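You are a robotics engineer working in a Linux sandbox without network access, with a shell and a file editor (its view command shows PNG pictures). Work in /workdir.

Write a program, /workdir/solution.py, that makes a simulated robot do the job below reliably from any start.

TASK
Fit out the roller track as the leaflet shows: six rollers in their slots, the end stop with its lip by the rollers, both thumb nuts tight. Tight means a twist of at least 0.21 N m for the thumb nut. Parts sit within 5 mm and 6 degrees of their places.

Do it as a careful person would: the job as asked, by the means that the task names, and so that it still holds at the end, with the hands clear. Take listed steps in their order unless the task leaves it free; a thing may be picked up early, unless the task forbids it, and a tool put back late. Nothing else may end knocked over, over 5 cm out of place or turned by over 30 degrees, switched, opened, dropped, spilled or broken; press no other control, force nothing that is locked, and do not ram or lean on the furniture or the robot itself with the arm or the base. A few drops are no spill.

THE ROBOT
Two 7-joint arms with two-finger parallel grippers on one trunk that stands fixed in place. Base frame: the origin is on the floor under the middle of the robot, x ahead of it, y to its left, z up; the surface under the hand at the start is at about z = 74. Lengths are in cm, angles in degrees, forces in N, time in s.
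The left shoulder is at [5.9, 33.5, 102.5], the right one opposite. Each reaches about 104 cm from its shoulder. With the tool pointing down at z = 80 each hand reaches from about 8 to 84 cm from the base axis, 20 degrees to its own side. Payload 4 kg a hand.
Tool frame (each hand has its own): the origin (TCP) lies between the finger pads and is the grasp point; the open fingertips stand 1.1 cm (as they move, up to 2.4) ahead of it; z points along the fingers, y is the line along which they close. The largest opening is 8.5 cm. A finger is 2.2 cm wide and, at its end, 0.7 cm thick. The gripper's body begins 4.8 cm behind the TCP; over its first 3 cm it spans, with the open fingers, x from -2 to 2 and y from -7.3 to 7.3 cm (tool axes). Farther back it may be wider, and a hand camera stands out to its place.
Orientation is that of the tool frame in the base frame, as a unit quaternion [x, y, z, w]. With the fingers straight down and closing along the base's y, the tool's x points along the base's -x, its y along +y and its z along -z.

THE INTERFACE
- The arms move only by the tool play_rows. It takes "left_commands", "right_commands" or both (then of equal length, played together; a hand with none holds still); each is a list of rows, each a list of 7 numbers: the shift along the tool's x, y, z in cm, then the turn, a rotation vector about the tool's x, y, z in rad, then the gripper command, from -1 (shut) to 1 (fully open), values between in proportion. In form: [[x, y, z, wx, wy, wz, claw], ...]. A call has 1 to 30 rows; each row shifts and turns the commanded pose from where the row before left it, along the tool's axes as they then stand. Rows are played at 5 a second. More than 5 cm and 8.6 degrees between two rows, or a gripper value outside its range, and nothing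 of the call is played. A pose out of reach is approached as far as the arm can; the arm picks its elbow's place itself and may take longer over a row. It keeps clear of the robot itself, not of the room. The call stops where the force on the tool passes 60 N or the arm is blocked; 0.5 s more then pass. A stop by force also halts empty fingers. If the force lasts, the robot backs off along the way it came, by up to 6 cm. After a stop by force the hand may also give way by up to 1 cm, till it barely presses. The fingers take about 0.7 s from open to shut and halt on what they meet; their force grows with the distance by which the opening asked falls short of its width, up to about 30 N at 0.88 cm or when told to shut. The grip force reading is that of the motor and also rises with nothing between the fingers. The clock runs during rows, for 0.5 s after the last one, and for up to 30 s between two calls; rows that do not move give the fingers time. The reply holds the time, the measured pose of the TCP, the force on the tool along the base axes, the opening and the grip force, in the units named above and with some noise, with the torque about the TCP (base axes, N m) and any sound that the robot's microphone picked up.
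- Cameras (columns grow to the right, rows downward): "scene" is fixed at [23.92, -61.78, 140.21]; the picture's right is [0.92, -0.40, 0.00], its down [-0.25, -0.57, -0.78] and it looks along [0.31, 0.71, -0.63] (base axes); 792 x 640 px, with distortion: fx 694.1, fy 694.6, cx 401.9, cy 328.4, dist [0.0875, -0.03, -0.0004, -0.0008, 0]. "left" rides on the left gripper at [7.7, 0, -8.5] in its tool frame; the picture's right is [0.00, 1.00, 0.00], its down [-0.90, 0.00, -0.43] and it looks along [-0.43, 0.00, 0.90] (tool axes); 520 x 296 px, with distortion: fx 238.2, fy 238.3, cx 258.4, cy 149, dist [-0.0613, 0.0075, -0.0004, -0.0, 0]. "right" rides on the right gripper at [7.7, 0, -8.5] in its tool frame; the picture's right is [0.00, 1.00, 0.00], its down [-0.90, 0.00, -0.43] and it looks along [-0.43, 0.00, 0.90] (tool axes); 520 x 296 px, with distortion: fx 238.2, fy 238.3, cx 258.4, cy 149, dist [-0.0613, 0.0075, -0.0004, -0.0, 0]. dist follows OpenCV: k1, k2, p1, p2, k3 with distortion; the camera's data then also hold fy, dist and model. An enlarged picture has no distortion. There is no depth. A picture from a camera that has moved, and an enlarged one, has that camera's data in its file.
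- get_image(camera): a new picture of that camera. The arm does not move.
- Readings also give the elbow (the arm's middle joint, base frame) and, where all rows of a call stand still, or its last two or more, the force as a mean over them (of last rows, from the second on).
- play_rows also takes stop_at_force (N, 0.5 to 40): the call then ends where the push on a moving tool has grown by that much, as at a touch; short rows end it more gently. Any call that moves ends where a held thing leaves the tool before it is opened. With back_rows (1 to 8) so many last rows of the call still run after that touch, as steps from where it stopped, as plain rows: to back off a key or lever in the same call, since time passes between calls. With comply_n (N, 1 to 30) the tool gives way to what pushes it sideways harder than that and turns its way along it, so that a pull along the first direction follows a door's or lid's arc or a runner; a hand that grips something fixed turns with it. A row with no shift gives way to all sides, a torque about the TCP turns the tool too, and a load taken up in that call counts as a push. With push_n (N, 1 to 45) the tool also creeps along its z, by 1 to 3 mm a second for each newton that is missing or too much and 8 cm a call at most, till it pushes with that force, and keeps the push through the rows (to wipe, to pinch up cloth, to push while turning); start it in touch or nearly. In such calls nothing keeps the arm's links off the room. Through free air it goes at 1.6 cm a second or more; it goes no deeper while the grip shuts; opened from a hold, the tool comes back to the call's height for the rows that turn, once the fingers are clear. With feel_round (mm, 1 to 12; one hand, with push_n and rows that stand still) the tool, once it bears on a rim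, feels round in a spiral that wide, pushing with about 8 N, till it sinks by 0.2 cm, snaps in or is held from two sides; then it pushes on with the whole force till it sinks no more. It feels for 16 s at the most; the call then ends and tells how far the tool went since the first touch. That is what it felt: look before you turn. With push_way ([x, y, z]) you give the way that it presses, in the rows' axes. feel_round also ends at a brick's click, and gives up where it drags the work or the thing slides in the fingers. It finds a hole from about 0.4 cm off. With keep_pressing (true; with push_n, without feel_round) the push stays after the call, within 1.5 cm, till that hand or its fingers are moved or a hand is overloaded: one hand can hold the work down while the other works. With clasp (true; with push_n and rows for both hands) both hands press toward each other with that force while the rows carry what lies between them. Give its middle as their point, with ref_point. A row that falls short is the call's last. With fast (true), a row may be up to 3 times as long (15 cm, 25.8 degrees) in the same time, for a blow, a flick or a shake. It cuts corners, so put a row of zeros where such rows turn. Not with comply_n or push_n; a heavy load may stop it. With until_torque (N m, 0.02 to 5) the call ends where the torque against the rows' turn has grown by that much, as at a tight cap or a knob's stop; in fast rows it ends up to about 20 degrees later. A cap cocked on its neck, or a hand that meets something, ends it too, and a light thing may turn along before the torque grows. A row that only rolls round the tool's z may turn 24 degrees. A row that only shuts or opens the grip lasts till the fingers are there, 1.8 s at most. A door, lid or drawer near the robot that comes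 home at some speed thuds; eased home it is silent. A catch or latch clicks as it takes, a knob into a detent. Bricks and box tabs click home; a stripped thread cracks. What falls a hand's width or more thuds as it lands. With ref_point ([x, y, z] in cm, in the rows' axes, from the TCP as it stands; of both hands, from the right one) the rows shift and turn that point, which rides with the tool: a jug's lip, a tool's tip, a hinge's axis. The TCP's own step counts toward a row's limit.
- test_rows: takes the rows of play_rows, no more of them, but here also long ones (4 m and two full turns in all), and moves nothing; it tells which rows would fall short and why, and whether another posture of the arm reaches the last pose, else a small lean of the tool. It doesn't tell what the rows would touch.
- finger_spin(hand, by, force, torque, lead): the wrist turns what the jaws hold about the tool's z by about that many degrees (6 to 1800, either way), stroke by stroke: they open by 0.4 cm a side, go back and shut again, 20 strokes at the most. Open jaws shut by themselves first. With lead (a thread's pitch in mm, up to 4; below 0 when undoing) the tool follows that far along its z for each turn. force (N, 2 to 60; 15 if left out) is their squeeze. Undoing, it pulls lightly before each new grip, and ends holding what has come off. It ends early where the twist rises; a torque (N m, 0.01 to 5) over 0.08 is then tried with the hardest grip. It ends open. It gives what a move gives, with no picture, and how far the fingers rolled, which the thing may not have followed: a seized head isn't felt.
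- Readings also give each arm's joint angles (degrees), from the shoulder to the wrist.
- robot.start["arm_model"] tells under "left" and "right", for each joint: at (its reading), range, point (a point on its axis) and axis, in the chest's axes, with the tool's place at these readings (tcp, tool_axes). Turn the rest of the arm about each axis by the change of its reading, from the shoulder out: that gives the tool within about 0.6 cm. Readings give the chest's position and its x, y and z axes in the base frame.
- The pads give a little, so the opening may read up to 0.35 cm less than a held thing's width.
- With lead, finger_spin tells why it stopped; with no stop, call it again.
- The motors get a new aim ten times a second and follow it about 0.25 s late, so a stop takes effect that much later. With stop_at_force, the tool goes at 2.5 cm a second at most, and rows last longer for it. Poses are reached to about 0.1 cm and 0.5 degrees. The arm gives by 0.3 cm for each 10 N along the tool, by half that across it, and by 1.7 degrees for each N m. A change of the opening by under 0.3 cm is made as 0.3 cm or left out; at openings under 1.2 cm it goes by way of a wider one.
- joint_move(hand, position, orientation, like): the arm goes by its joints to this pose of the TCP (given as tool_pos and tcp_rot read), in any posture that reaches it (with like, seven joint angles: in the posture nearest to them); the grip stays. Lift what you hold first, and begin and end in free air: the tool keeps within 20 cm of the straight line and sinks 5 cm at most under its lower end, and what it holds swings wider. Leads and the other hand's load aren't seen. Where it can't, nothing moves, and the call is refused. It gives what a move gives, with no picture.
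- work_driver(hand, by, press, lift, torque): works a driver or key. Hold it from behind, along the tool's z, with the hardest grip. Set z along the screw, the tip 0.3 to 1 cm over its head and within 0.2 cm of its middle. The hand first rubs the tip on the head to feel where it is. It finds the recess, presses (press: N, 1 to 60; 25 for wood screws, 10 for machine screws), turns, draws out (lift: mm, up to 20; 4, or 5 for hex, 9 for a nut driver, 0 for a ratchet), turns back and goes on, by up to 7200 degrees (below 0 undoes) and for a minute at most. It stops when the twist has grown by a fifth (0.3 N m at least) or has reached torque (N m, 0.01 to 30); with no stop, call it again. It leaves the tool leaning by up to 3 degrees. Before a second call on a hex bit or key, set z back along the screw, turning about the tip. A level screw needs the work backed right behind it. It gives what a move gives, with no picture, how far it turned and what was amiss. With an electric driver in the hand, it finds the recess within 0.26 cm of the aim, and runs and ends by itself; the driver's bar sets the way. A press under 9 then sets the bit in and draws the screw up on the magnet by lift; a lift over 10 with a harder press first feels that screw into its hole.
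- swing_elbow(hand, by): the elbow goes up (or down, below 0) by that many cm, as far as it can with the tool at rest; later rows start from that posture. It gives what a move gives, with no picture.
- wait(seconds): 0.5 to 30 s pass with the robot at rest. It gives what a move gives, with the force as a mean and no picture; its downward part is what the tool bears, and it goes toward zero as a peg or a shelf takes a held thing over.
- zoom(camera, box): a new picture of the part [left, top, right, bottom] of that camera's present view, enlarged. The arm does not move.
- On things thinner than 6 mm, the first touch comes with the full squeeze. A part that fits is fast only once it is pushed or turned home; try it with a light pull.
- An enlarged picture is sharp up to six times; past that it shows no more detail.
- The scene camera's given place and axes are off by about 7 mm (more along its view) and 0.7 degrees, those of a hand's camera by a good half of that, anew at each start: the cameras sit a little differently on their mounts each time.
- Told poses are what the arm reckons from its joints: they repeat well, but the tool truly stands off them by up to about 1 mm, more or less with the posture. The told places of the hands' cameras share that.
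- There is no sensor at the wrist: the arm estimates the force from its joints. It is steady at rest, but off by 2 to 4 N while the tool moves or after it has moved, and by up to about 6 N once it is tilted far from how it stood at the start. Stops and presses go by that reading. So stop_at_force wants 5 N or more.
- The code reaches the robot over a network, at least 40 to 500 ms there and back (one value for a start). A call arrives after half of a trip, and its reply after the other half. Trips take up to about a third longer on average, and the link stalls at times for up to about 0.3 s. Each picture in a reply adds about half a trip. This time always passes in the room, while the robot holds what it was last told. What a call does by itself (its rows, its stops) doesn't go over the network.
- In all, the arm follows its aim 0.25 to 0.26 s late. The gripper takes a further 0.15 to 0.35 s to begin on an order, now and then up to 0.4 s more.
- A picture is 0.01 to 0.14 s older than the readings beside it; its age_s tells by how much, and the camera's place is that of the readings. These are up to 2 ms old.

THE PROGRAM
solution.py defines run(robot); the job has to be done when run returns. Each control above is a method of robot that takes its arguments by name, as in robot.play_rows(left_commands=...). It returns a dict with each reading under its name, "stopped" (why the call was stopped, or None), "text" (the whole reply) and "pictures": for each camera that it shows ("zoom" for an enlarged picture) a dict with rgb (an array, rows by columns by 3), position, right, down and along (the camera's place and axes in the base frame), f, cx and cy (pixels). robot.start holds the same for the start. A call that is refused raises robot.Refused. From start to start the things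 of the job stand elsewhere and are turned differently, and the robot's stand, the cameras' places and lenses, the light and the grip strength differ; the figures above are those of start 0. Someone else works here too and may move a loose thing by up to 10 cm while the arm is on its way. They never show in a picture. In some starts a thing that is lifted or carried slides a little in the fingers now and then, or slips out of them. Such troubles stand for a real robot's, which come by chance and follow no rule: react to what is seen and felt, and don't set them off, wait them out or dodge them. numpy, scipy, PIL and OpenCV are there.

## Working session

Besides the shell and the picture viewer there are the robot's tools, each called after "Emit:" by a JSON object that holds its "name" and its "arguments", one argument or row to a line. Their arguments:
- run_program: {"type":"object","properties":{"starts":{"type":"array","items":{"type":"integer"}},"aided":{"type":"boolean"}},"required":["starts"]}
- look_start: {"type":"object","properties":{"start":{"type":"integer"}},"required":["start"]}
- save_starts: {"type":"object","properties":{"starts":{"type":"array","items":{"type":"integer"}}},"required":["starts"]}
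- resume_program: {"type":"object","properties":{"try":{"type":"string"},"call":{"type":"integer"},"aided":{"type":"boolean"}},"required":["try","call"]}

Start 0 reads:
clock: 0.0
left_tool_pos: [42.89, 16.58, 106.35]
left_tcp_rot: [-0.001, 1.0, 0.0, 0.0]
left_force: [0.0, 0.0, 0.0]
left_ft_torque: [0.0, 0.0, 0.0]
left_finger_gap: 8.52
left_finger_force: 0.1
left_joint angles: [-11.6, 19.4, -49.5, 86.9, 14.8, 80.5, 141.3]
left_elbow: [19.09, 36.49, 142.3]
right_tool_pos: [43.43, -15.04, 107.68]
right_tcp_rot: [0.001, 1.0, 0.001, 0.0]
right_force: [0.0, 0.0, 0.0]
right_ft_torque: [0.0, 0.0, 0.0]
right_finger_gap: 8.52
right_finger_force: 0.0
right_joint angles: [-4.0, 18.8, -41.5, 83.0, 12.4, 82.8, 142.4]
right_elbow: [19.1, -34.62, 142.41]
chest position: [-0.02, -0.01, 102.47]
chest axes: [[1.0, 0.0004, 0.0], [-0.0004, 1.0, 0.0], [0.0, 0.0, 1.0]]
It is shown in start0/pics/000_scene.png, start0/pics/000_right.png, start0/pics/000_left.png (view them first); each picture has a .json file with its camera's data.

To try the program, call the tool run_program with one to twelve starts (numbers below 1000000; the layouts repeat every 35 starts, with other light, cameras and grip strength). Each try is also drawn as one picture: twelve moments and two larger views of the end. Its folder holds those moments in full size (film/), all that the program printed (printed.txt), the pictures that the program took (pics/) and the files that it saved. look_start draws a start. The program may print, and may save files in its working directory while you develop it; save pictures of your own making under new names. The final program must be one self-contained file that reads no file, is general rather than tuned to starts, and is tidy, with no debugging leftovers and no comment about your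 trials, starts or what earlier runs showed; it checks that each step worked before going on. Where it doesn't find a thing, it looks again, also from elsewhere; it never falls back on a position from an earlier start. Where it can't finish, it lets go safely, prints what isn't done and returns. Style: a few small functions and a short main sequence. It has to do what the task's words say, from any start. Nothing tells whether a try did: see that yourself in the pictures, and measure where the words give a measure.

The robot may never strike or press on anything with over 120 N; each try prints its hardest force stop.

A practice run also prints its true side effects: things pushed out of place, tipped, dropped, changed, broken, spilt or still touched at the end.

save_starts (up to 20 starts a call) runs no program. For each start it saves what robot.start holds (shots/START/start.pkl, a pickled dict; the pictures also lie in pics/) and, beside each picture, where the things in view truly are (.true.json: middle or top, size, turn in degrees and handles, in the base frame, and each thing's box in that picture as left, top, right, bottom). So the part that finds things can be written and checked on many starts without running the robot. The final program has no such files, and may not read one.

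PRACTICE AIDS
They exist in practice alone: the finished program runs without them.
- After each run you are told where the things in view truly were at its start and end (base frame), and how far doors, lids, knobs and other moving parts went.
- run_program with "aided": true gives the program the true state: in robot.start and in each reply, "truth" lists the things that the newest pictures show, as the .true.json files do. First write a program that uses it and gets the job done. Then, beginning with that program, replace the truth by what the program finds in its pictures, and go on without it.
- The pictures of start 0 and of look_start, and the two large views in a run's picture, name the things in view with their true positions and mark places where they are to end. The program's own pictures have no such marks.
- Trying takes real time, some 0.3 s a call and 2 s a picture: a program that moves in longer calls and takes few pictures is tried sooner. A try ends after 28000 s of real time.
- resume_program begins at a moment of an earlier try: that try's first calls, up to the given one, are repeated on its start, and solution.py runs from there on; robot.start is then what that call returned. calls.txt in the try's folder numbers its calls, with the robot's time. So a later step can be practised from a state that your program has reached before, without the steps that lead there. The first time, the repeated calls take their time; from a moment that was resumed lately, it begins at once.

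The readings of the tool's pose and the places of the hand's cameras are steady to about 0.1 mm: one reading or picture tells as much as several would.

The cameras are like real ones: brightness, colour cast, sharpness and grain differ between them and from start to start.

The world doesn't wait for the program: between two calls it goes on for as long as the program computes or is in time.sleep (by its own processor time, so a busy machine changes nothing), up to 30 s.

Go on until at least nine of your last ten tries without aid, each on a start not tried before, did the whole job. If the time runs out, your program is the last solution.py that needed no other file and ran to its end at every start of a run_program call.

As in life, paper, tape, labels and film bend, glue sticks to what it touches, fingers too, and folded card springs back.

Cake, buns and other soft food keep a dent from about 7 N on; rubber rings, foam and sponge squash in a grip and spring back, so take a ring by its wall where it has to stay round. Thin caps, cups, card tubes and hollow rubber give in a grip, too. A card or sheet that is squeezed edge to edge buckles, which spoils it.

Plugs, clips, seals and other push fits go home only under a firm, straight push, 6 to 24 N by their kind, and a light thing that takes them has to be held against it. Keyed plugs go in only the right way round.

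```bash
cd /workdir; ls -laR . | head -50; cat start0/pics/*.json
```

```text
.:
total 16
drwxr-xr-x  4 agent agent 4096 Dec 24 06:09 .
drwxr-xr-x 22 root  root  4096 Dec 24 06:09 ..
drwxr-xr-x  2 agent agent 4096 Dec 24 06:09 pics
drwxr-xr-x  3 agent agent 4096 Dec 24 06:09 start0

./pics:
total 8
drwxr-xr-x 2 agent agent 4096 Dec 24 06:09 .
drwxr-xr-x 4 agent agent 4096 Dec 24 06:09 ..

./start0:
total 12
drwxr-xr-x 3 agent agent 4096 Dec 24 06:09 .
drwxr-xr-x 4 agent agent 4096 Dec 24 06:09 ..
drwxr-xr-x 2 agent agent 4096 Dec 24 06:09 pics

./start0/pics:
total 1052
drwxr-xr-x 2 agent agent   4096 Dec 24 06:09 .
drwxr-xr-x 3 agent agent   4096 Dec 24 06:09 ..
-rw-r--r-- 1 agent agent    272 Jan  1  1970 000_left.json
-rw-r--r-- 1 agent agent 244814 Jan  1  1970 000_left.png
-rw-r--r-- 1 agent agent    269 Jan  1  1970 000_right.json
-rw-r--r-- 1 agent agent 190307 Jan  1  1970 000_right.png
-rw-r--r-- 1 agent agent    273 Jan  1  1970 000_scene.json
-rw-r--r-- 1 agent agent 615542 Jan  1  1970 000_scene.png
{"position": [35.23, 16.77, 114.75], "right": [-0.0003, 1.0, -0.0008], "down": [0.9027, 0.0007, 0.4302], "along": [0.4302, -0.0006, -0.9027], "f": 238.2, "cx": 258.4, "cy": 149.0, "fy": 238.3, "dist": [-0.0613, 0.0075, -0.0004, -0.0, 0], "model": "radial", "age_s": 0.093}{"position": [35.68, -14.99, 116.18], "right": [0.0016, 1.0, 0.0008], "down": [0.9031, -0.0018, 0.4294], "along": [0.4294, -0.0, -0.9031], "f": 238.2, "cx": 258.4, "cy": 149.0, "fy": 238.3, "dist": [-0.0613, 0.0075, -0.0004, -0.0, 0], "model": "radial", "age_s": 0.114}{"position": [23.92, -61.78, 140.21], "right": [0.916, -0.4012, 0.0], "down": [-0.2517, -0.5745, -0.7788], "along": [0.3125, 0.7134, -0.6272], "f": 694.1, "cx": 401.9, "cy": 328.4, "fy": 694.6, "dist": [0.0875, -0.03, -0.0004, -0.0008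, 0], "model": "radial", "age_s": 0.12}
```

View /workdir/start0/pics/000_scene.png

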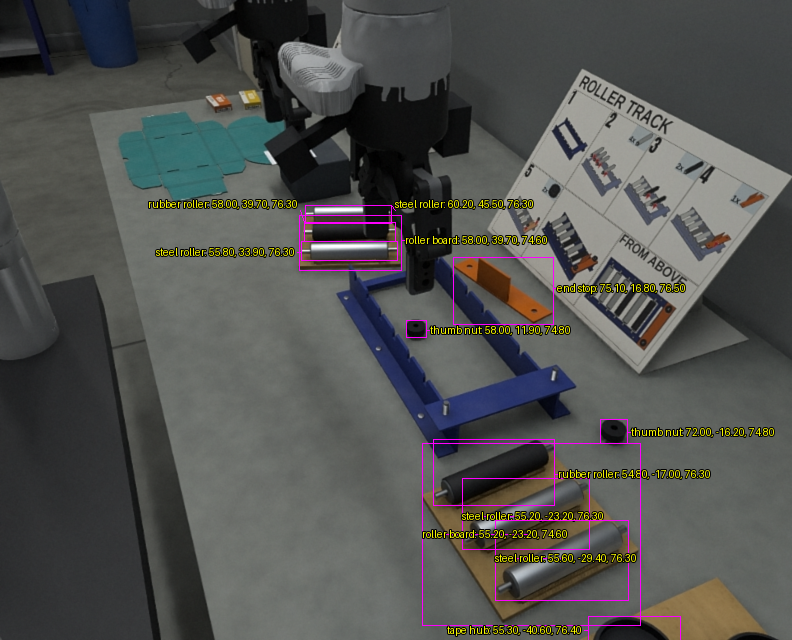

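View /workdir/start0/pics/000_right.png

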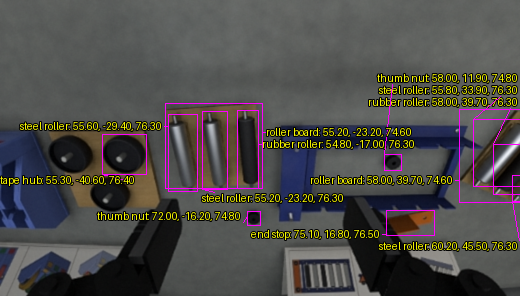

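View /workdir/start0/pics/000_left.png

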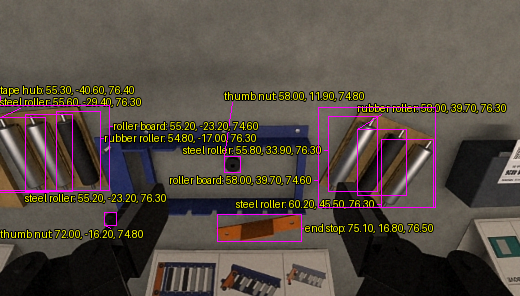

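Emit:
{"name": "save_starts", "arguments": {
  "starts": [0,1,2,3,4,5,6,7,8,9,10,11,12,13,14,15,16,17,18,19]
}}

```text
shots/0: start.pkl, pics/000_scene.true.json, pics/000_right.true.json, pics/000_left.true.json
shots/1: start.pkl, pics/000_scene.true.json, pics/000_right.true.json, pics/000_left.true.json
shots/2: start.pkl, pics/000_scene.true.json, pics/000_right.true.json, pics/000_left.true.json
shots/3: start.pkl, pics/000_scene.true.json, pics/000_right.true.json, pics/000_left.true.json
shots/4: start.pkl, pics/000_scene.true.json, pics/000_right.true.json, pics/000_left.true.json
shots/5: start.pkl, pics/000_scene.true.json, pics/000_right.true.json, pics/000_left.true.json
shots/6: start.pkl, pics/000_scene.true.json, pics/000_right.true.json, pics/000_left.true.json
shots/7: start.pkl, pics/000_scene.true.json, pics/000_right.true.json, pics/000_left.true.json
shots/8: start.pkl, pics/000_scene.true.json, pics/000_right.true.json, pics/000_left.true.json
shots/9: start.pkl, pics/000_scene.true.json, pics/000_right.true.json, pics/000_left.true.json
shots/10: start.pkl, pics/000_scene.true.json, pics/000_right.true.json, pics/000_left.true.json
shots/11: start.pkl, pics/000_scene.true.json, pics/000_right.true.json, pics/000_left.true.json
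shots/12: start.pkl, pics/000_scene.true.json, pics/000_right.true.json, pics/000_left.true.json
shots/13: start.pkl, pics/000_scene.true.json, pics/000_right.true.json, pics/000_left.true.json
shots/14: start.pkl, pics/000_scene.true.json, pics/000_right.true.json, pics/000_left.true.json
shots/15: start.pkl, pics/000_scene.true.json, pics/000_right.true.json, pics/000_left.true.json
shots/16: start.pkl, pics/000_scene.true.json, pics/000_right.true.json, pics/000_left.true.json
shots/17: start.pkl, pics/000_scene.true.json, pics/000_right.true.json, pics/000_left.true.json
shots/18: start.pkl, pics/000_scene.true.json, pics/000_right.true.json, pics/000_left.true.json
shots/19: start.pkl, pics/000_scene.true.json, pics/000_right.true.json, pics/000_left.true.json
```

Emit:
{"name": "look_start", "arguments": {
  "start": 1
}}

```text
clock: 0.0
left_tool_pos: [41.11, 20.59, 109.86]
left_tcp_rot: [-0.001, 1.0, 0.0, 0.001]
left_force: [0.0, 0.0, 0.0]
left_ft_torque: [0.0, 0.0, 0.0]
left_finger_gap: 8.53
left_finger_force: 0.1
left_joint angles: [-2.3, 9.6, -26.1, 87.3, 4.2, 83.9, 156.1]
left_elbow: [12.7, 33.91, 143.99]
right_tool_pos: [42.67, -17.31, 108.78]
right_tcp_rot: [0.0, 1.0, 0.001, 0.001]
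right_force: [0.0, 0.0, 0.0]
right_ft_torque: [0.0, 0.0, 0.0]
right_finger_gap: 8.53
right_finger_force: 0.1
right_joint angles: [-10.7, 16.8, -45.7, 84.3, 12.0, 83.8, 144.9]
right_elbow: [17.4, -35.89, 142.9]
chest position: [-0.0, -0.01, 102.47]
chest axes: [[1.0, 0.0004, 0.0], [-0.0004, 1.0, 0.0], [0.0, 0.0, 1.0]]
pictures: runs/002_start1/pics/000_scene.png, runs/002_start1/pics/000_right.png, runs/002_start1/pics/000_left.png
```

```bash
cd /workdir; nproc; free -g; python3 -c "import cv2,numpy,scipy,PIL,sys;print(sys.version,cv2.__version__,numpy.__version__,scipy.__version__)"; pip list 2>/dev/null
```

```text
2
               total        used        free      shared  buff/cache   available
Mem:               3           0           3           0           0           3
Swap:              0           0           0
3.13.15 (main, Aug  5 2026, 12:25:43) [GCC 15.3.0] 4.12.0 2.3.5 1.16.1
```

Emit:
{"name": "save_starts", "arguments": {
  "starts": [20,21,22,23,24,25,26,27,28,29,30,31,32,33,34]
}}

```text
shots/20: start.pkl, pics/000_scene.true.json, pics/000_right.true.json, pics/000_left.true.json
shots/21: start.pkl, pics/000_scene.true.json, pics/000_right.true.json, pics/000_left.true.json
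shots/22: start.pkl, pics/000_scene.true.json, pics/000_right.true.json, pics/000_left.true.json
shots/23: start.pkl, pics/000_scene.true.json, pics/000_right.true.json, pics/000_left.true.json
shots/24: start.pkl, pics/000_scene.true.json, pics/000_right.true.json, pics/000_left.true.json
shots/25: start.pkl, pics/000_scene.true.json, pics/000_right.true.json, pics/000_left.true.json
shots/26: start.pkl, pics/000_scene.true.json, pics/000_right.true.json, pics/000_left.true.json
shots/27: start.pkl, pics/000_scene.true.json, pics/000_right.true.json, pics/000_left.true.json
shots/28: start.pkl, pics/000_scene.true.json, pics/000_right.true.json, pics/000_left.true.json
shots/29: start.pkl, pics/000_scene.true.json, pics/000_right.true.json, pics/000_left.true.json
shots/30: start.pkl, pics/000_scene.true.json, pics/000_right.true.json, pics/000_left.true.json
shots/31: start.pkl, pics/000_scene.true.json, pics/000_right.true.json, pics/000_left.true.json
shots/32: start.pkl, pics/000_scene.true.json, pics/000_right.true.json, pics/000_left.true.json
shots/33: start.pkl, pics/000_scene.true.json, pics/000_right.true.json, pics/000_left.true.json
shots/34: start.pkl, pics/000_scene.true.json, pics/000_right.true.json, pics/000_left.true.json
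```

```bash
cd /workdir; ls shots/0 shots/0/pics; cat shots/0/pics/000_scene.true.json; echo; python3 -c "
import pickle
d=pickle.load(open('shots/0/start.pkl','rb'))
for k,v in d.items():
    if k=='pictures':
        for c,p in v.items(): print(c,{a:(b.shape if hasattr(b,'shape') and b.ndim>1 else b) for a,b in p.items()})
    else: print(k,v)
"
```

```text
shots/0:
pics
start.pkl

shots/0/pics:
000_left.json
000_left.png
000_left.true.json
000_right.json
000_right.png
000_right.true.json
000_scene.json
000_scene.png
000_scene.true.json
{"time_s": 0.0, "things": [{"name": "steel roller", "centre": [55.2, -23.2, 76.3], "size": [3.0, 3.0, 16.0], "yaw": 94.0, "tilt": 90, "foot_top_z": [74.5, 78.0], "box": [462, 478, 589, 549]}, {"name": "steel roller", "centre": [60.2, 45.5, 76.3], "size": [3.0, 3.0, 16.0], "yaw": 69.0, "tilt": 90, "foot_top_z": [74.5, 78.0], "box": [305, 205, 391, 223]}, {"name": "steel roller", "centre": [55.6, -29.4, 76.3], "size": [3.0, 3.0, 16.0], "yaw": 94.0, "tilt": 90, "foot_top_z": [74.5, 78.0], "box": [495, 520, 628, 600]}, {"name": "rubber roller", "centre": [58.0, 39.7, 76.3], "size": [3.1, 3.1, 16.0], "yaw": 69.0, "tilt": 90, "foot_top_z": [74.5, 78.1], "box": [304, 222, 395, 241]}, {"name": "steel roller", "centre": [55.8, 33.9, 76.3], "size": [3.0, 3.0, 16.0], "yaw": 69.0, "tilt": 90, "foot_top_z": [74.5, 78.0], "box": [301, 241, 397, 260]}, {"name": "rubber roller", "centre": [54.8, -17.0, 76.3], "size": [3.1, 3.1, 16.0], "yaw": 94.0, "tilt": 90, "foot_top_z": [74.5, 78.1], "box": [433, 439, 554, 505]}, {"name": "end stop", "centre": [75.1, 16.8, 76.5], "size": [4.0, 19.0, 5.0], "yaw": 13.0, "tilt": 0, "foot_top_z": [74.0, 79.0], "box": [453, 257, 553, 324]}, {"name": "thumb nut", "centre": [58.0, 11.9, 74.8], "size": [3.0, 3.0, 1.6], "yaw":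 -157.0, "tilt": 0, "foot_top_z": [74.0, 75.6], "box": [406, 320, 426, 337]}, {"name": "thumb nut", "centre": [72.0, -16.2, 74.8], "size": [3.0, 3.0, 1.6], "yaw": -47.0, "tilt": 0, "foot_top_z": [74.0, 75.6], "box": [600, 419, 627, 443]}, {"name": "roller board", "centre": [55.2, -23.2, 74.6], "size": [16.4, 17.0, 1.3], "yaw": -86.0, "tilt": 0, "foot_top_z": [74.0, 75.3], "box": [422, 443, 640, 625]}, {"name": "tape hub", "centre": [55.3, -40.6, 76.4], "size": [7.5, 7.5, 4.2], "yaw": 90.0, "tilt": 0, "foot_top_z": [74.3, 78.5], "box": [588, 616, 680, 660]}, {"name": "roller board", "centre": [58.0, 39.7, 74.6], "size": [16.4, 17.0, 1.3], "yaw": -111.0, "tilt": 0, "foot_top_z": [74.0, 75.3], "box": [299, 215, 401, 270]}]}
stopped None
text clock: 0.0
left_tool_pos: [42.89, 16.58, 106.35]
left_tcp_rot: [-0.001, 1.0, 0.0, 0.0]
left_force: [0.0, 0.0, 0.0]
left_ft_torque: [0.0, 0.0, 0.0]
left_finger_gap: 8.52
left_finger_force: 0.1
left_joint angles: [-11.6, 19.4, -49.5, 86.9, 14.8, 80.5, 141.3]
left_elbow: [19.09, 36.49, 142.3]
right_tool_pos: [43.43, -15.04, 107.68]
right_tcp_rot: [0.001, 1.0, 0.001, 0.0]
right_force: [0.0, 0.0, 0.0]
right_ft_torque: [0.0, 0.0, 0.0]
right_finger_gap: 8.52
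right_finger_force: 0.0
right_joint angles: [-4.0, 18.8, -41.5, 83.0, 12.4, 82.8, 142.4]
right_elbow: [19.1, -34.62, 142.41]
chest position: [-0.02, -0.01, 102.47]
chest axes: [[1.0, 0.0004, 0.0], [-0.0004, 1.0, 0.0], [0.0, 0.0, 1.0]]
clock 0.0
left_tool_pos [42.89, 16.58, 106.35]
left_tcp_rot [-0.001, 1.0, 0.0, 0.0]
left_force [0.0, 0.0, 0.0]
left_ft_torque [0.0, 0.0, 0.0]
left_finger_gap 8.52
left_finger_force 0.1
left_joint angles [-11.6, 19.4, -49.5, 86.9, 14.8, 80.5, 141.3]
left_elbow [19.09, 36.49, 142.3]
right_tool_pos [43.43, -15.04, 107.68]
right_tcp_rot [0.001, 1.0, 0.001, 0.0]
right_force [0.0, 0.0, 0.0]
right_ft_torque [0.0, 0.0, 0.0]
right_finger_gap 8.52
right_finger_force 0.0
right_joint angles [-4.0, 18.8, -41.5, 83.0, 12.4, 82.8, 142.4]
right_elbow [19.1, -34.62, 142.41]
chest position [-0.02, -0.01, 102.47]
chest axes [[1.0, 0.0004, 0.0], [-0.0004, 1.0, 0.0], [0.0, 0.0, 1.0]]
scene {'position': array([ 23.92, -61.78, 140.21]), 'right': array([ 0.916 , -0.4012,  0.    ]), 'down': array([-0.2517, -0.5745, -0.7788]), 'along': array([ 0.3125,  0.7134, -0.6272]), 'f': 694.1, 'cx': 401.9, 'cy': 328.4, 'fy': 694.6, 'dist': array([ 0.0875, -0.03  , -0.0004, -0.0008,  0.    ]), 'model': 'radial', 'age_s': 0.12, 'rgb': (640, 792, 3)}
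right {'position': array([ 35.68, -14.99, 116.18]), 'right': array([1.6e-03, 1.0e+00, 8.0e-04]), 'down': array([ 0.9031, -0.0018,  0.4294]), 'along': array([ 0.4294, -0.    , -0.9031]), 'f': 238.2, 'cx': 258.4, 'cy': 149.0, 'fy': 238.3, 'dist': array([-0.0613,  0.0075, -0.0004, -0.    ,  0.    ]), 'model': 'radial', 'age_s': 0.114, 'rgb': (296, 520, 3)}
left {'position': array([ 35.23,  16.77, 114.75]), 'right': array([-3.e-04,  1.e+00, -8.e-04]), 'down': array([9.027e-01, 7.000e-04, 4.302e-01]), 'along': array([ 4.302e-01, -6.000e-04, -9.027e-01]), 'f': 238.2, 'cx': 258.4, 'cy': 149.0, 'fy': 238.3, 'dist': array([-0.0613,  0.0075, -0.0004, -0.    ,  0.    ]), 'model': 'radial', 'age_s': 0.093, 'rgb': (296, 520, 3)}
arm_model {'left': {'at': [-11.6, 19.38, -49.46, 86.9, 14.82, 80.51, 141.28], 'range': [[-175.0, 175.0], [-126.0, 126.0], [-175.0, 175.0], [2.0, 145.0], [-175.0, 175.0], [-117.0, 117.0], [-175.0, 175.0]], 'point': [[6.0, 33.0, -12.84], [5.89, 33.53, 0.0], [12.6, 35.56, 19.85], [19.08, 36.46, 39.85], [34.76, 23.11, 36.59], [42.91, 16.57, 34.84], [42.9, 16.55, 18.1]], 'axis': [[0.0, 0.0, -1.0], [-0.2011, 0.9796, 0.0], [0.3251, 0.0668, 0.9433], [0.5714, 0.7809, -0.2522], [0.77, -0.6165, -0.1644], [0.625, 0.7806, 0.0001], [0.0005, -0.0002, -1.0]], 'slides': [False, False, False, False, False, False, False], 'tcp': [42.91, 16.55, 3.89], 'tool_axes': [[-1.0, -0.0007, -0.0005], [-0.0007, 1.0, -0.0002], [0.0005, -0.0002, -1.0]]}, 'right': {'at': [-4.01, 18.84, -41.49, 83.04, 12.37, 82.76, 142.43], 'range': [[-175.0, 175.0], [-126.0, 126.0], [-175.0, 175.0], [2.0, 145.0], [-175.0, 175.0], [-117.0, 117.0], [-175.0, 175.0]], 'point': [[6.0, -33.0, -12.84], [5.96, -33.54, 0.0], [12.7, -34.65, 19.91], [19.11, -34.62, 39.96], [35.15, -21.53, 37.48], [43.48, -15.11, 36.15],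 [43.46, -15.07, 19.4]], 'axis': [[0.0, 0.0, 1.0], [0.0699, 0.9976, 0.0], [-0.3222, 0.0226, -0.9464], [-0.573, 0.7911, 0.214], [-0.787, -0.604, 0.1255], [-0.6087, 0.7934, 0.0015], [0.0005, -0.0015, 1.0]], 'slides': [False, False, False, False, False, False, False], 'tcp': [43.45, -15.05, 5.2], 'tool_axes': [[-1.0, 0.0013, 0.0005], [0.0013, 1.0, 0.0015], [-0.0005, 0.0015, -1.0]]}}
```

View /workdir/runs/002_start1/pics/000_scene.png

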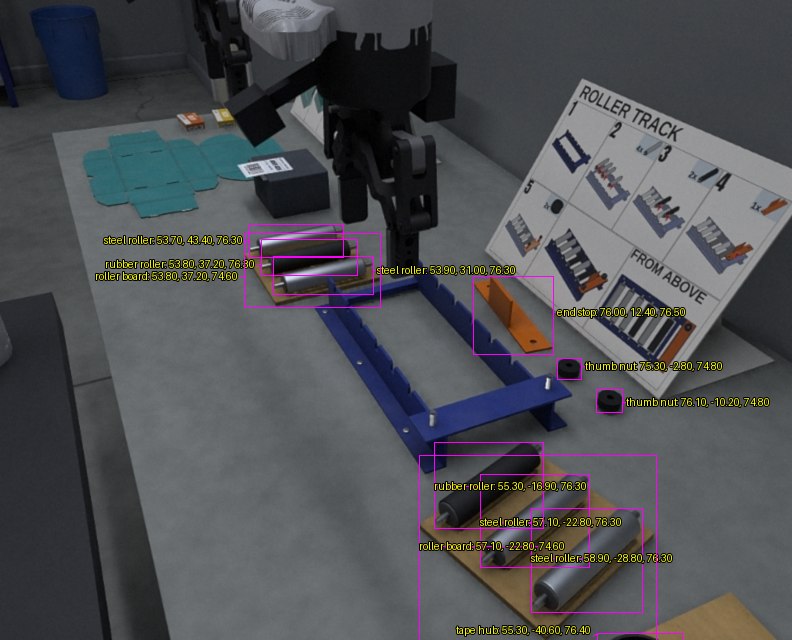

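```bash
cd /workdir; mkdir -p dev; cat > dev/mont.py <<'E'
import pickle,cv2,numpy as np,json
ims=[]
for s in range(35):
    d=pickle.load(open(f'shots/{s}/start.pkl','rb'))
    im=d['pictures']['scene']['rgb'][:,:,::-1].copy()
    im=cv2.resize(im,None,fx=.6,fy=.6,interpolation=cv2.INTER_AREA)
    cv2.putText(im,str(s),(5,25),0,1,(0,255,255),2)
    ims.append(im)
ims.append(ims[0]*0)
for k in range(3):
    a=ims[k*12:k*12+12]
    cv2.imwrite(f'dev/m{k}.png',np.vstack([np.hstack(a[i*4:i*4+4]) for i in range(3)]))
for s in range(35):
    T={}
    for c in ['scene','left','right']:
        for t in json.load(open(f'shots/{s}/pics/000_{c}.true.json'))['things']:
            T[(t['name'],tuple(t['centre']))]=t
    print(s,'; '.join(f"{n[:9]} {c[0]},{c[1]} {t['yaw']:.0f}" for (n,c),t in sorted(T.items()) if n in('end stop','thumb nut','roller board') ), set(n for n,c in T)-{'end stop','thumb nut','roller board','steel roller','rubber roller'})
E
python3 dev/mont.py
```

```text
0 end stop 75.1,16.8 13; roller bo 55.2,-23.2 -86; roller bo 58.0,39.7 -111; thumb nut 58.0,11.9 -157; thumb nut 72.0,-16.2 -47 {'tape hub'}
1 end stop 76.0,12.4 -7; roller bo 53.8,37.2 -89; roller bo 57.1,-22.8 -73; thumb nut 75.3,-2.8 50; thumb nut 76.1,-10.2 32 {'tape hub'}
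2 end stop 74.5,26.4 12; roller bo 56.6,38.3 -86; roller bo 68.4,-23.3 -76; thumb nut 75.4,-7.3 69; thumb nut 76.9,8.2 -33 {'tape hub'}
3 end stop 75.7,22.2 2; roller bo 52.6,37.5 -69; roller bo 54.4,-24.1 -82; thumb nut 74.3,5.2 77; thumb nut 76.2,-1.8 -14 {'tape hub'}
4 end stop 74.3,20.2 -172; roller bo 51.7,37.2 -69; roller bo 59.6,-22.6 -96; thumb nut 72.0,-10.0 -74; thumb nut 75.4,-1.3 -92 {'roller track leaflet', 'hub board', 'tape hub'}
5 end stop 79.9,19.7 5; roller bo 53.7,37.1 -59; roller bo 73.3,-25.9 -94; thumb nut 63.2,-1.2 110; thumb nut 66.5,14.7 -40 {'tape hub', 'hub board'}
6 end stop 73.8,41.2 10; roller bo 53.0,-13.6 -86; roller bo 58.3,49.1 -104; thumb nut 70.7,-3.9 -164; thumb nut 75.8,14.1 171 {'tape hub', 'hub board'}
7 end stop 75.0,7.8 9; roller bo 49.2,-34.4 -81; thumb nut 71.7,-11.7 145; thumb nut 72.0,-19.1 -172 {'tape hub', 'hub board'}
8 end stop 74.3,19.6 -3; roller bo 50.3,-20.9 -80; roller bo 54.2,36.4 -88; thumb nut 70.3,0.1 5; thumb nut 75.7,-2.9 -55 {'tape hub', 'hub board'}
9 end stop 74.8,22.9 -15; roller bo 49.8,38.6 -60; roller bo 50.8,-22.6 -73; thumb nut 62.4,0.7 27; thumb nut 76.5,-5.0 -80 {'tape hub'}
10 end stop 62.0,13.2 -163; roller bo 56.4,40.6 -89; roller bo 71.8,-24.8 -86; thumb nut 63.3,-0.6 4; thumb nut 70.3,-1.2 -127 {'roller track leaflet', 'hub board', 'tape hub'}
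11 end stop 80.2,10.3 -9; roller bo 56.7,-27.7 -99; thumb nut 69.9,-20.4 -164; thumb nut 82.1,-9.3 -128 set()
12 end stop 76.9,17.1 2; roller bo 48.4,33.3 -72; roller bo 58.6,-27.5 -58; thumb nut 59.5,-5.2 -69; thumb nut 74.6,-2.1 -34 {'tape hub', 'hub board'}
13 end stop 80.5,7.3 -2; roller bo 56.7,-34.1 -97; roller bo 68.9,32.5 -52; thumb nut 66.6,-4.1 160; thumb nut 79.8,-15.3 79 {'tape hub', 'hub board', 'address label'}
14 end stop 76.2,29.3 -167; roller bo 54.2,32.0 -88; roller bo 67.7,-28.7 -70; thumb nut 66.9,-3.9 -144; thumb nut 78.6,-10.5 106 {'tape hub', 'hub board', 'address label'}
15 end stop 74.5,29.2 -168; roller bo 53.5,-17.8 -106; roller bo 56.2,47.6 -83; thumb nut 74.7,4.1 -127; thumb nut 75.1,11.6 -140 {'tape hub', 'address label'}
16 end stop 74.7,20.4 6; roller bo 49.5,36.3 -80; thumb nut 61.4,8.5 -166; thumb nut 74.5,-1.2 101 {'tape hub'}
17 end stop 75.0,14.8 -166; roller bo 59.7,-25.3 -88; roller bo 60.5,42.0 -67; thumb nut 61.5,5.8 8; thumb nut 72.9,-15.4 37 {'tape hub'}
18 end stop 75.0,34.5 -4; roller bo 56.7,-13.4 -101; roller bo 56.9,49.3 -115; thumb nut 62.6,16.7 -70; thumb nut 76.2,8.1 145 {'tape hub', 'label feeder', 'address label'}
19 end stop 61.9,7.1 -175; roller bo 51.4,-27.1 -86; roller bo 68.9,33.8 -70; thumb nut 74.5,-8.0 171; thumb nut 76.7,4.4 173 {'tape hub', 'address label'}
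20 end stop 78.3,13.7 1; roller bo 58.4,-31.6 -81; roller bo 58.9,27.9 -82; thumb nut 62.8,-7.4 -48; thumb nut 79.4,-2.0 -110 {'tape hub', 'hub board'}
21 end stop 74.4,5.2 -3; roller bo 49.8,-33.2 -81; roller bo 57.3,29.3 -85; thumb nut 57.1,-6.8 96; thumb nut 73.2,-14.1 -125 {'tape hub', 'hub board'}
22 end stop 75.0,24.0 0; roller bo 61.5,-18.2 -85; thumb nut 62.4,6.2 2; thumb nut 72.5,5.0 -130 {'tape hub'}
23 end stop 75.4,24.9 31; roller bo 54.8,35.3 -82; roller bo 61.2,-25.4 -81; thumb nut 78.7,-25.1 -7; thumb nut 80.8,5.4 -88 {'tape hub'}
24 end stop 84.7,19.8 -1; roller bo 65.6,40.8 -58; thumb nut 69.7,7.9 -134; thumb nut 71.7,13.9 104 set()
25 end stop 74.0,13.3 -10; roller bo 49.4,-27.0 -124; roller bo 53.5,34.9 -84; thumb nut 72.2,-5.4 -33; thumb nut 74.9,-18.3 -108 {'tape hub', 'hub board', 'address label'}
26 end stop 75.2,18.9 7; roller bo 56.2,-25.8 -83; roller bo 64.5,41.3 -79; thumb nut 60.5,9.0 -131; thumb nut 73.6,-8.3 5 {'tape hub'}
27 end stop 72.1,32.7 -2; roller bo 57.5,44.6 -81; roller bo 61.5,-17.8 -114; thumb nut 58.1,5.4 -177; thumb nut 59.8,13.5 -57 {'tape hub', 'hub board'}
28 end stop 78.5,15.0 3; roller bo 68.1,37.4 -75; thumb nut 68.0,-4.1 40; thumb nut 81.7,-0.5 -25 {'tape hub', 'label feeder', 'address label'}
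29 end stop 75.0,18.6 -177; roller bo 47.2,37.4 -94; roller bo 53.9,-23.3 -84; thumb nut 66.9,-21.1 -100; thumb nut 77.5,-6.5 -41 {'tape hub', 'hub board'}
30 end stop 73.7,22.8 4; roller bo 53.5,-23.0 -82; roller bo 57.9,40.2 -74; thumb nut 58.1,8.0 -43; thumb nut 74.4,-3.2 -8 {'tape hub', 'hub board', 'address label'}
31 end stop 80.5,9.5 -9; roller bo 56.6,-27.9 -90; roller bo 59.2,36.5 -95; thumb nut 67.1,6.9 103; thumb nut 71.9,-20.5 62 {'tape hub', 'hub board'}
32 end stop 75.0,13.0 19; roller bo 50.7,-21.9 -111; thumb nut 73.2,-16.1 -29; thumb nut 77.2,-1.6 -54 {'tape hub'}
33 end stop 73.4,21.9 7; roller bo 57.0,42.7 -121; roller bo 59.8,-22.8 -97; thumb nut 62.1,11.7 21; thumb nut 73.3,-2.5 96 {'tape hub', 'label feeder', 'address label'}
34 end stop 59.2,13.9 0; roller bo 54.2,-24.0 -90; roller bo 59.3,41.4 -103; thumb nut 73.9,-5.2 -23; thumb nut 75.0,-13.9 -43 {'roller track leaflet', 'hub board', 'tape hub'}
```

View /workdir/dev/m0.png

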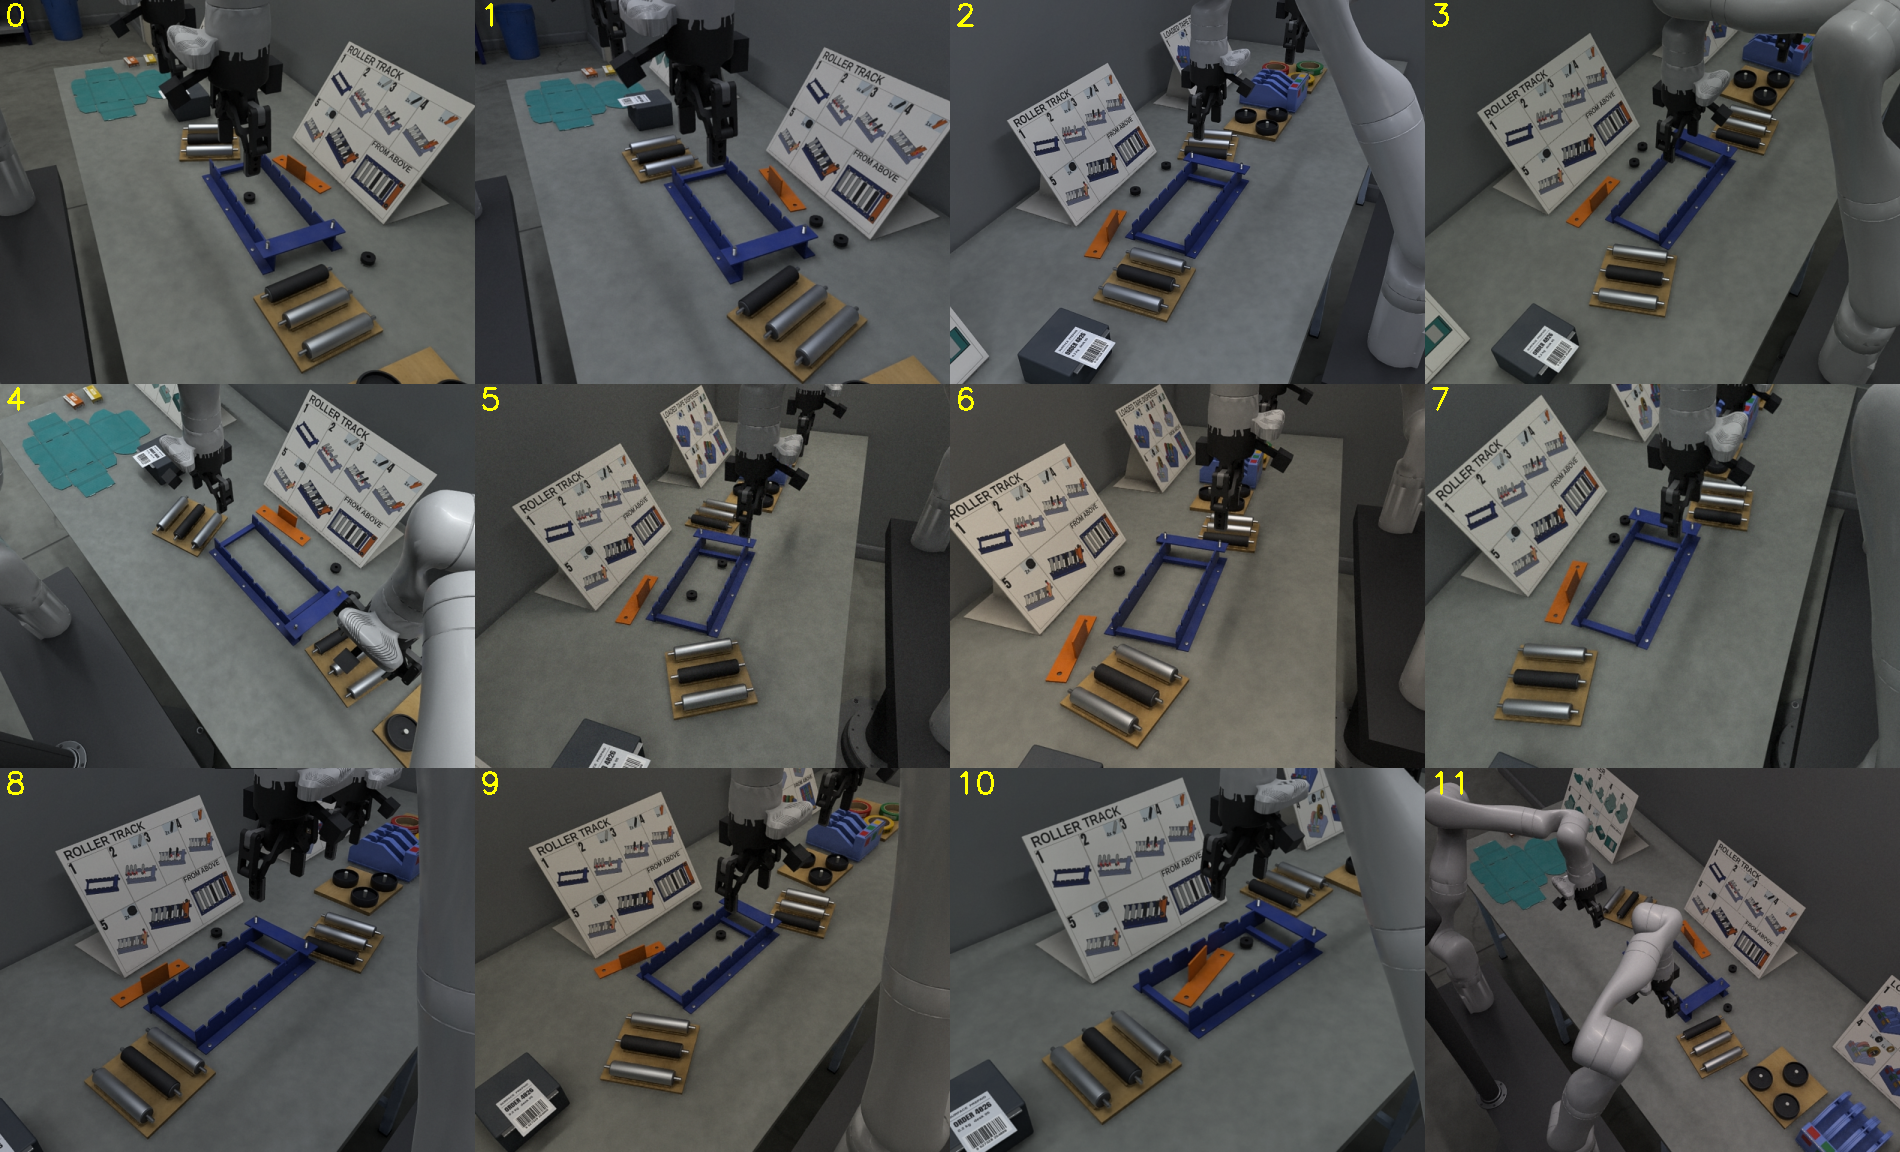

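View /workdir/dev/m1.png

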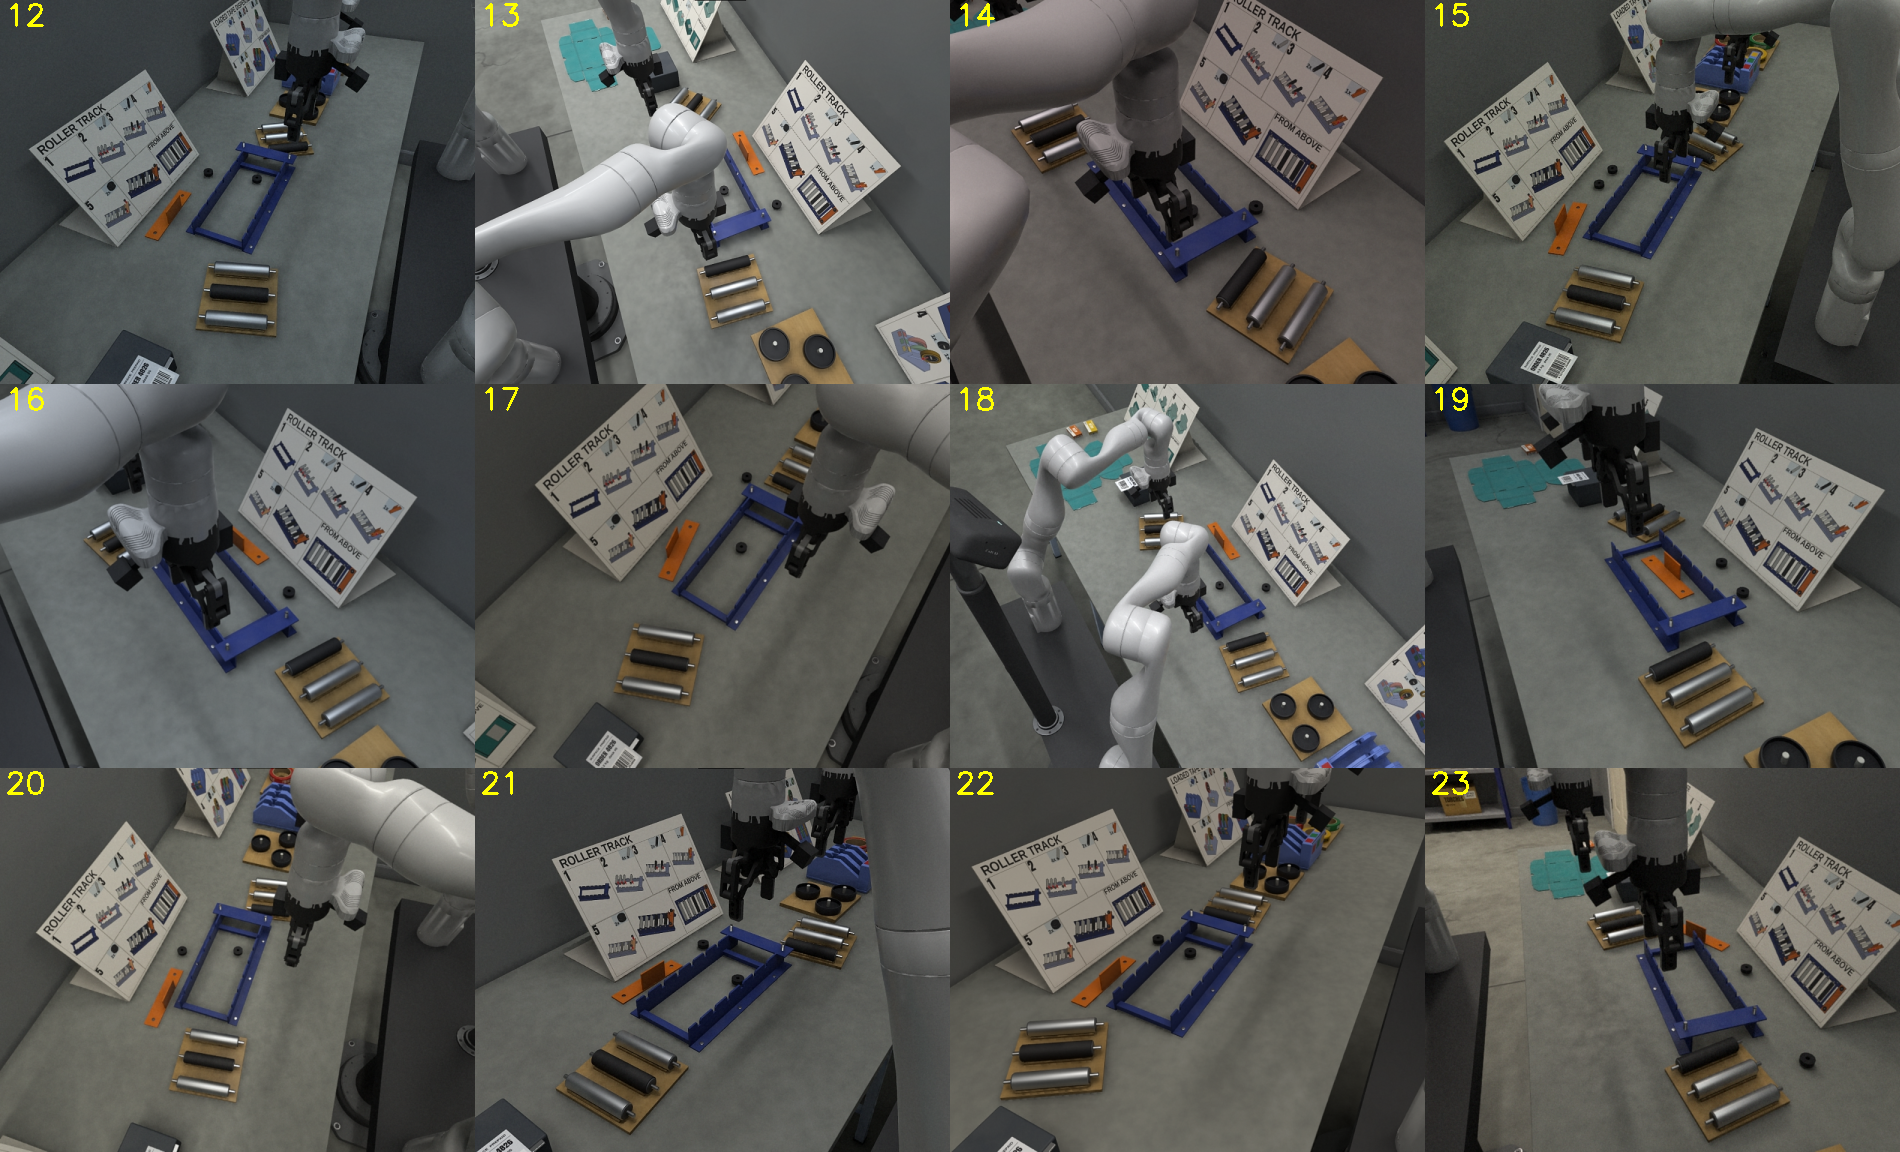

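View /workdir/dev/m2.png

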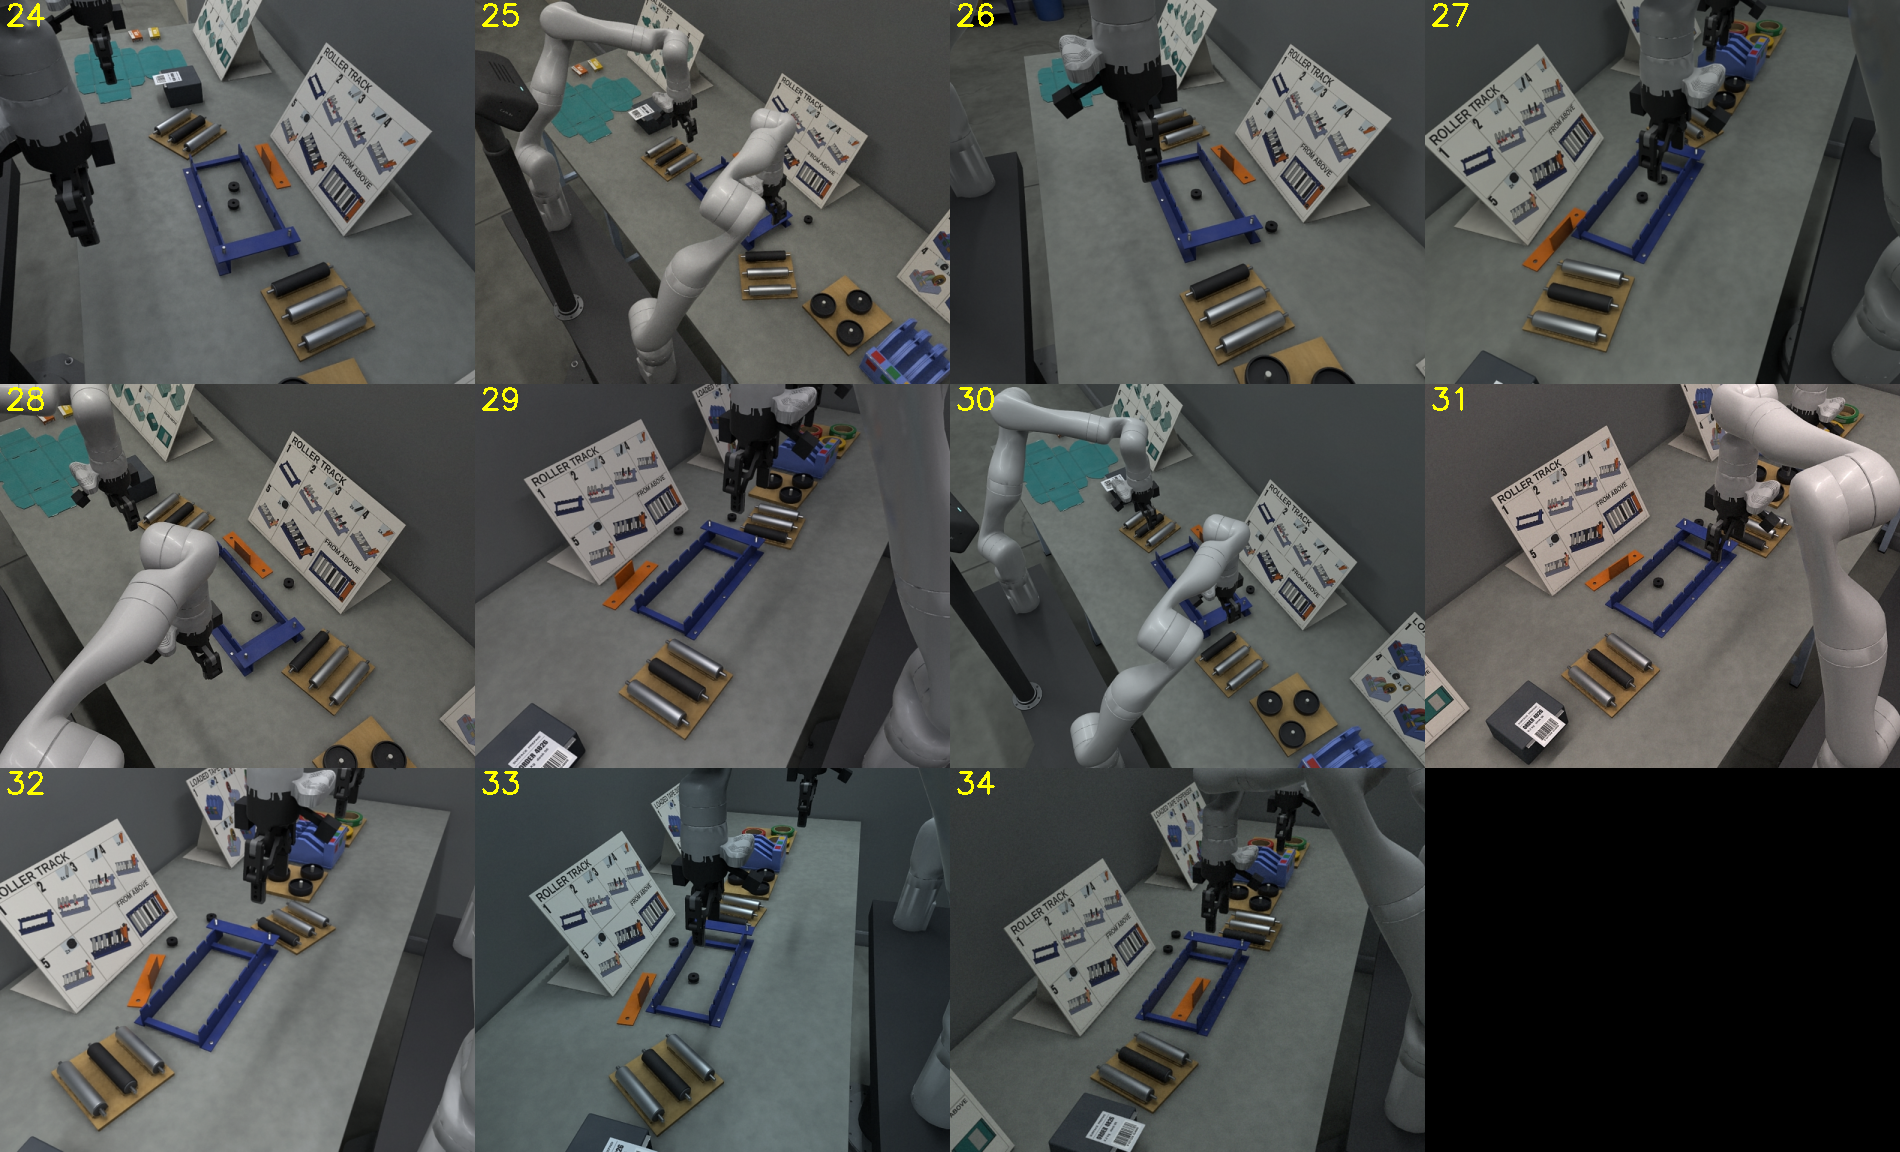

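```bash
cd /workdir; cat > solution.py <<'E'
import numpy as np, cv2, pickle
from scipy.spatial.transform import Rotation as Rot
def proj(p,P):
    d=np.array(P,float)-p['position']
    z=d@p['along']
    return np.array([p['cx']+p['f']*(d@p['right'])/z,p['cy']+p['f']*(d@p['down'])/z])
def run(robot):
    print(robot.start.get('truth'))
    print(dir(robot))
    for box in ([480,60,792,390],[540,80,700,220],[640,130,792,280],[490,160,630,300],[570,230,710,360],[320,240,600,470],[410,350,590,470],[440,240,570,335],[420,420,650,630],[590,410,640,450]):
        r=robot.zoom(camera='scene',box=box)
        p=r['pictures']['zoom']
        print(box,{k:(v.shape if k=='rgb' else v) for k,v in p.items()}, r['clock'] if 'clock' in r else r.keys())
    r=robot.zoom(camera='left',box=[150,100,320,230])
    print(r['text'])
    p=r['pictures']['zoom']
    print({k:(v.shape if k=='rgb' else v) for k,v in p.items()})
    r=robot.zoom(camera='left',box=[0,0,520,296])
    p=r['pictures']['zoom']
    print({k:(v.shape if k=='rgb' else v) for k,v in p.items()})
    r=robot.get_image(camera='left')
    print(r['text'])
    r=robot.play_rows(left_commands=[[0,0,-1,0,0,0,1]])
    print(r['text'],r.keys(),r['pictures'].keys())
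    r=robot.test_rows(left_commands=[[-30,0,20,0,0,0,1],[-30,0,0,0,0,0,1]])
    print(r['text'],r.keys())
E
```

```text
(no output)
```

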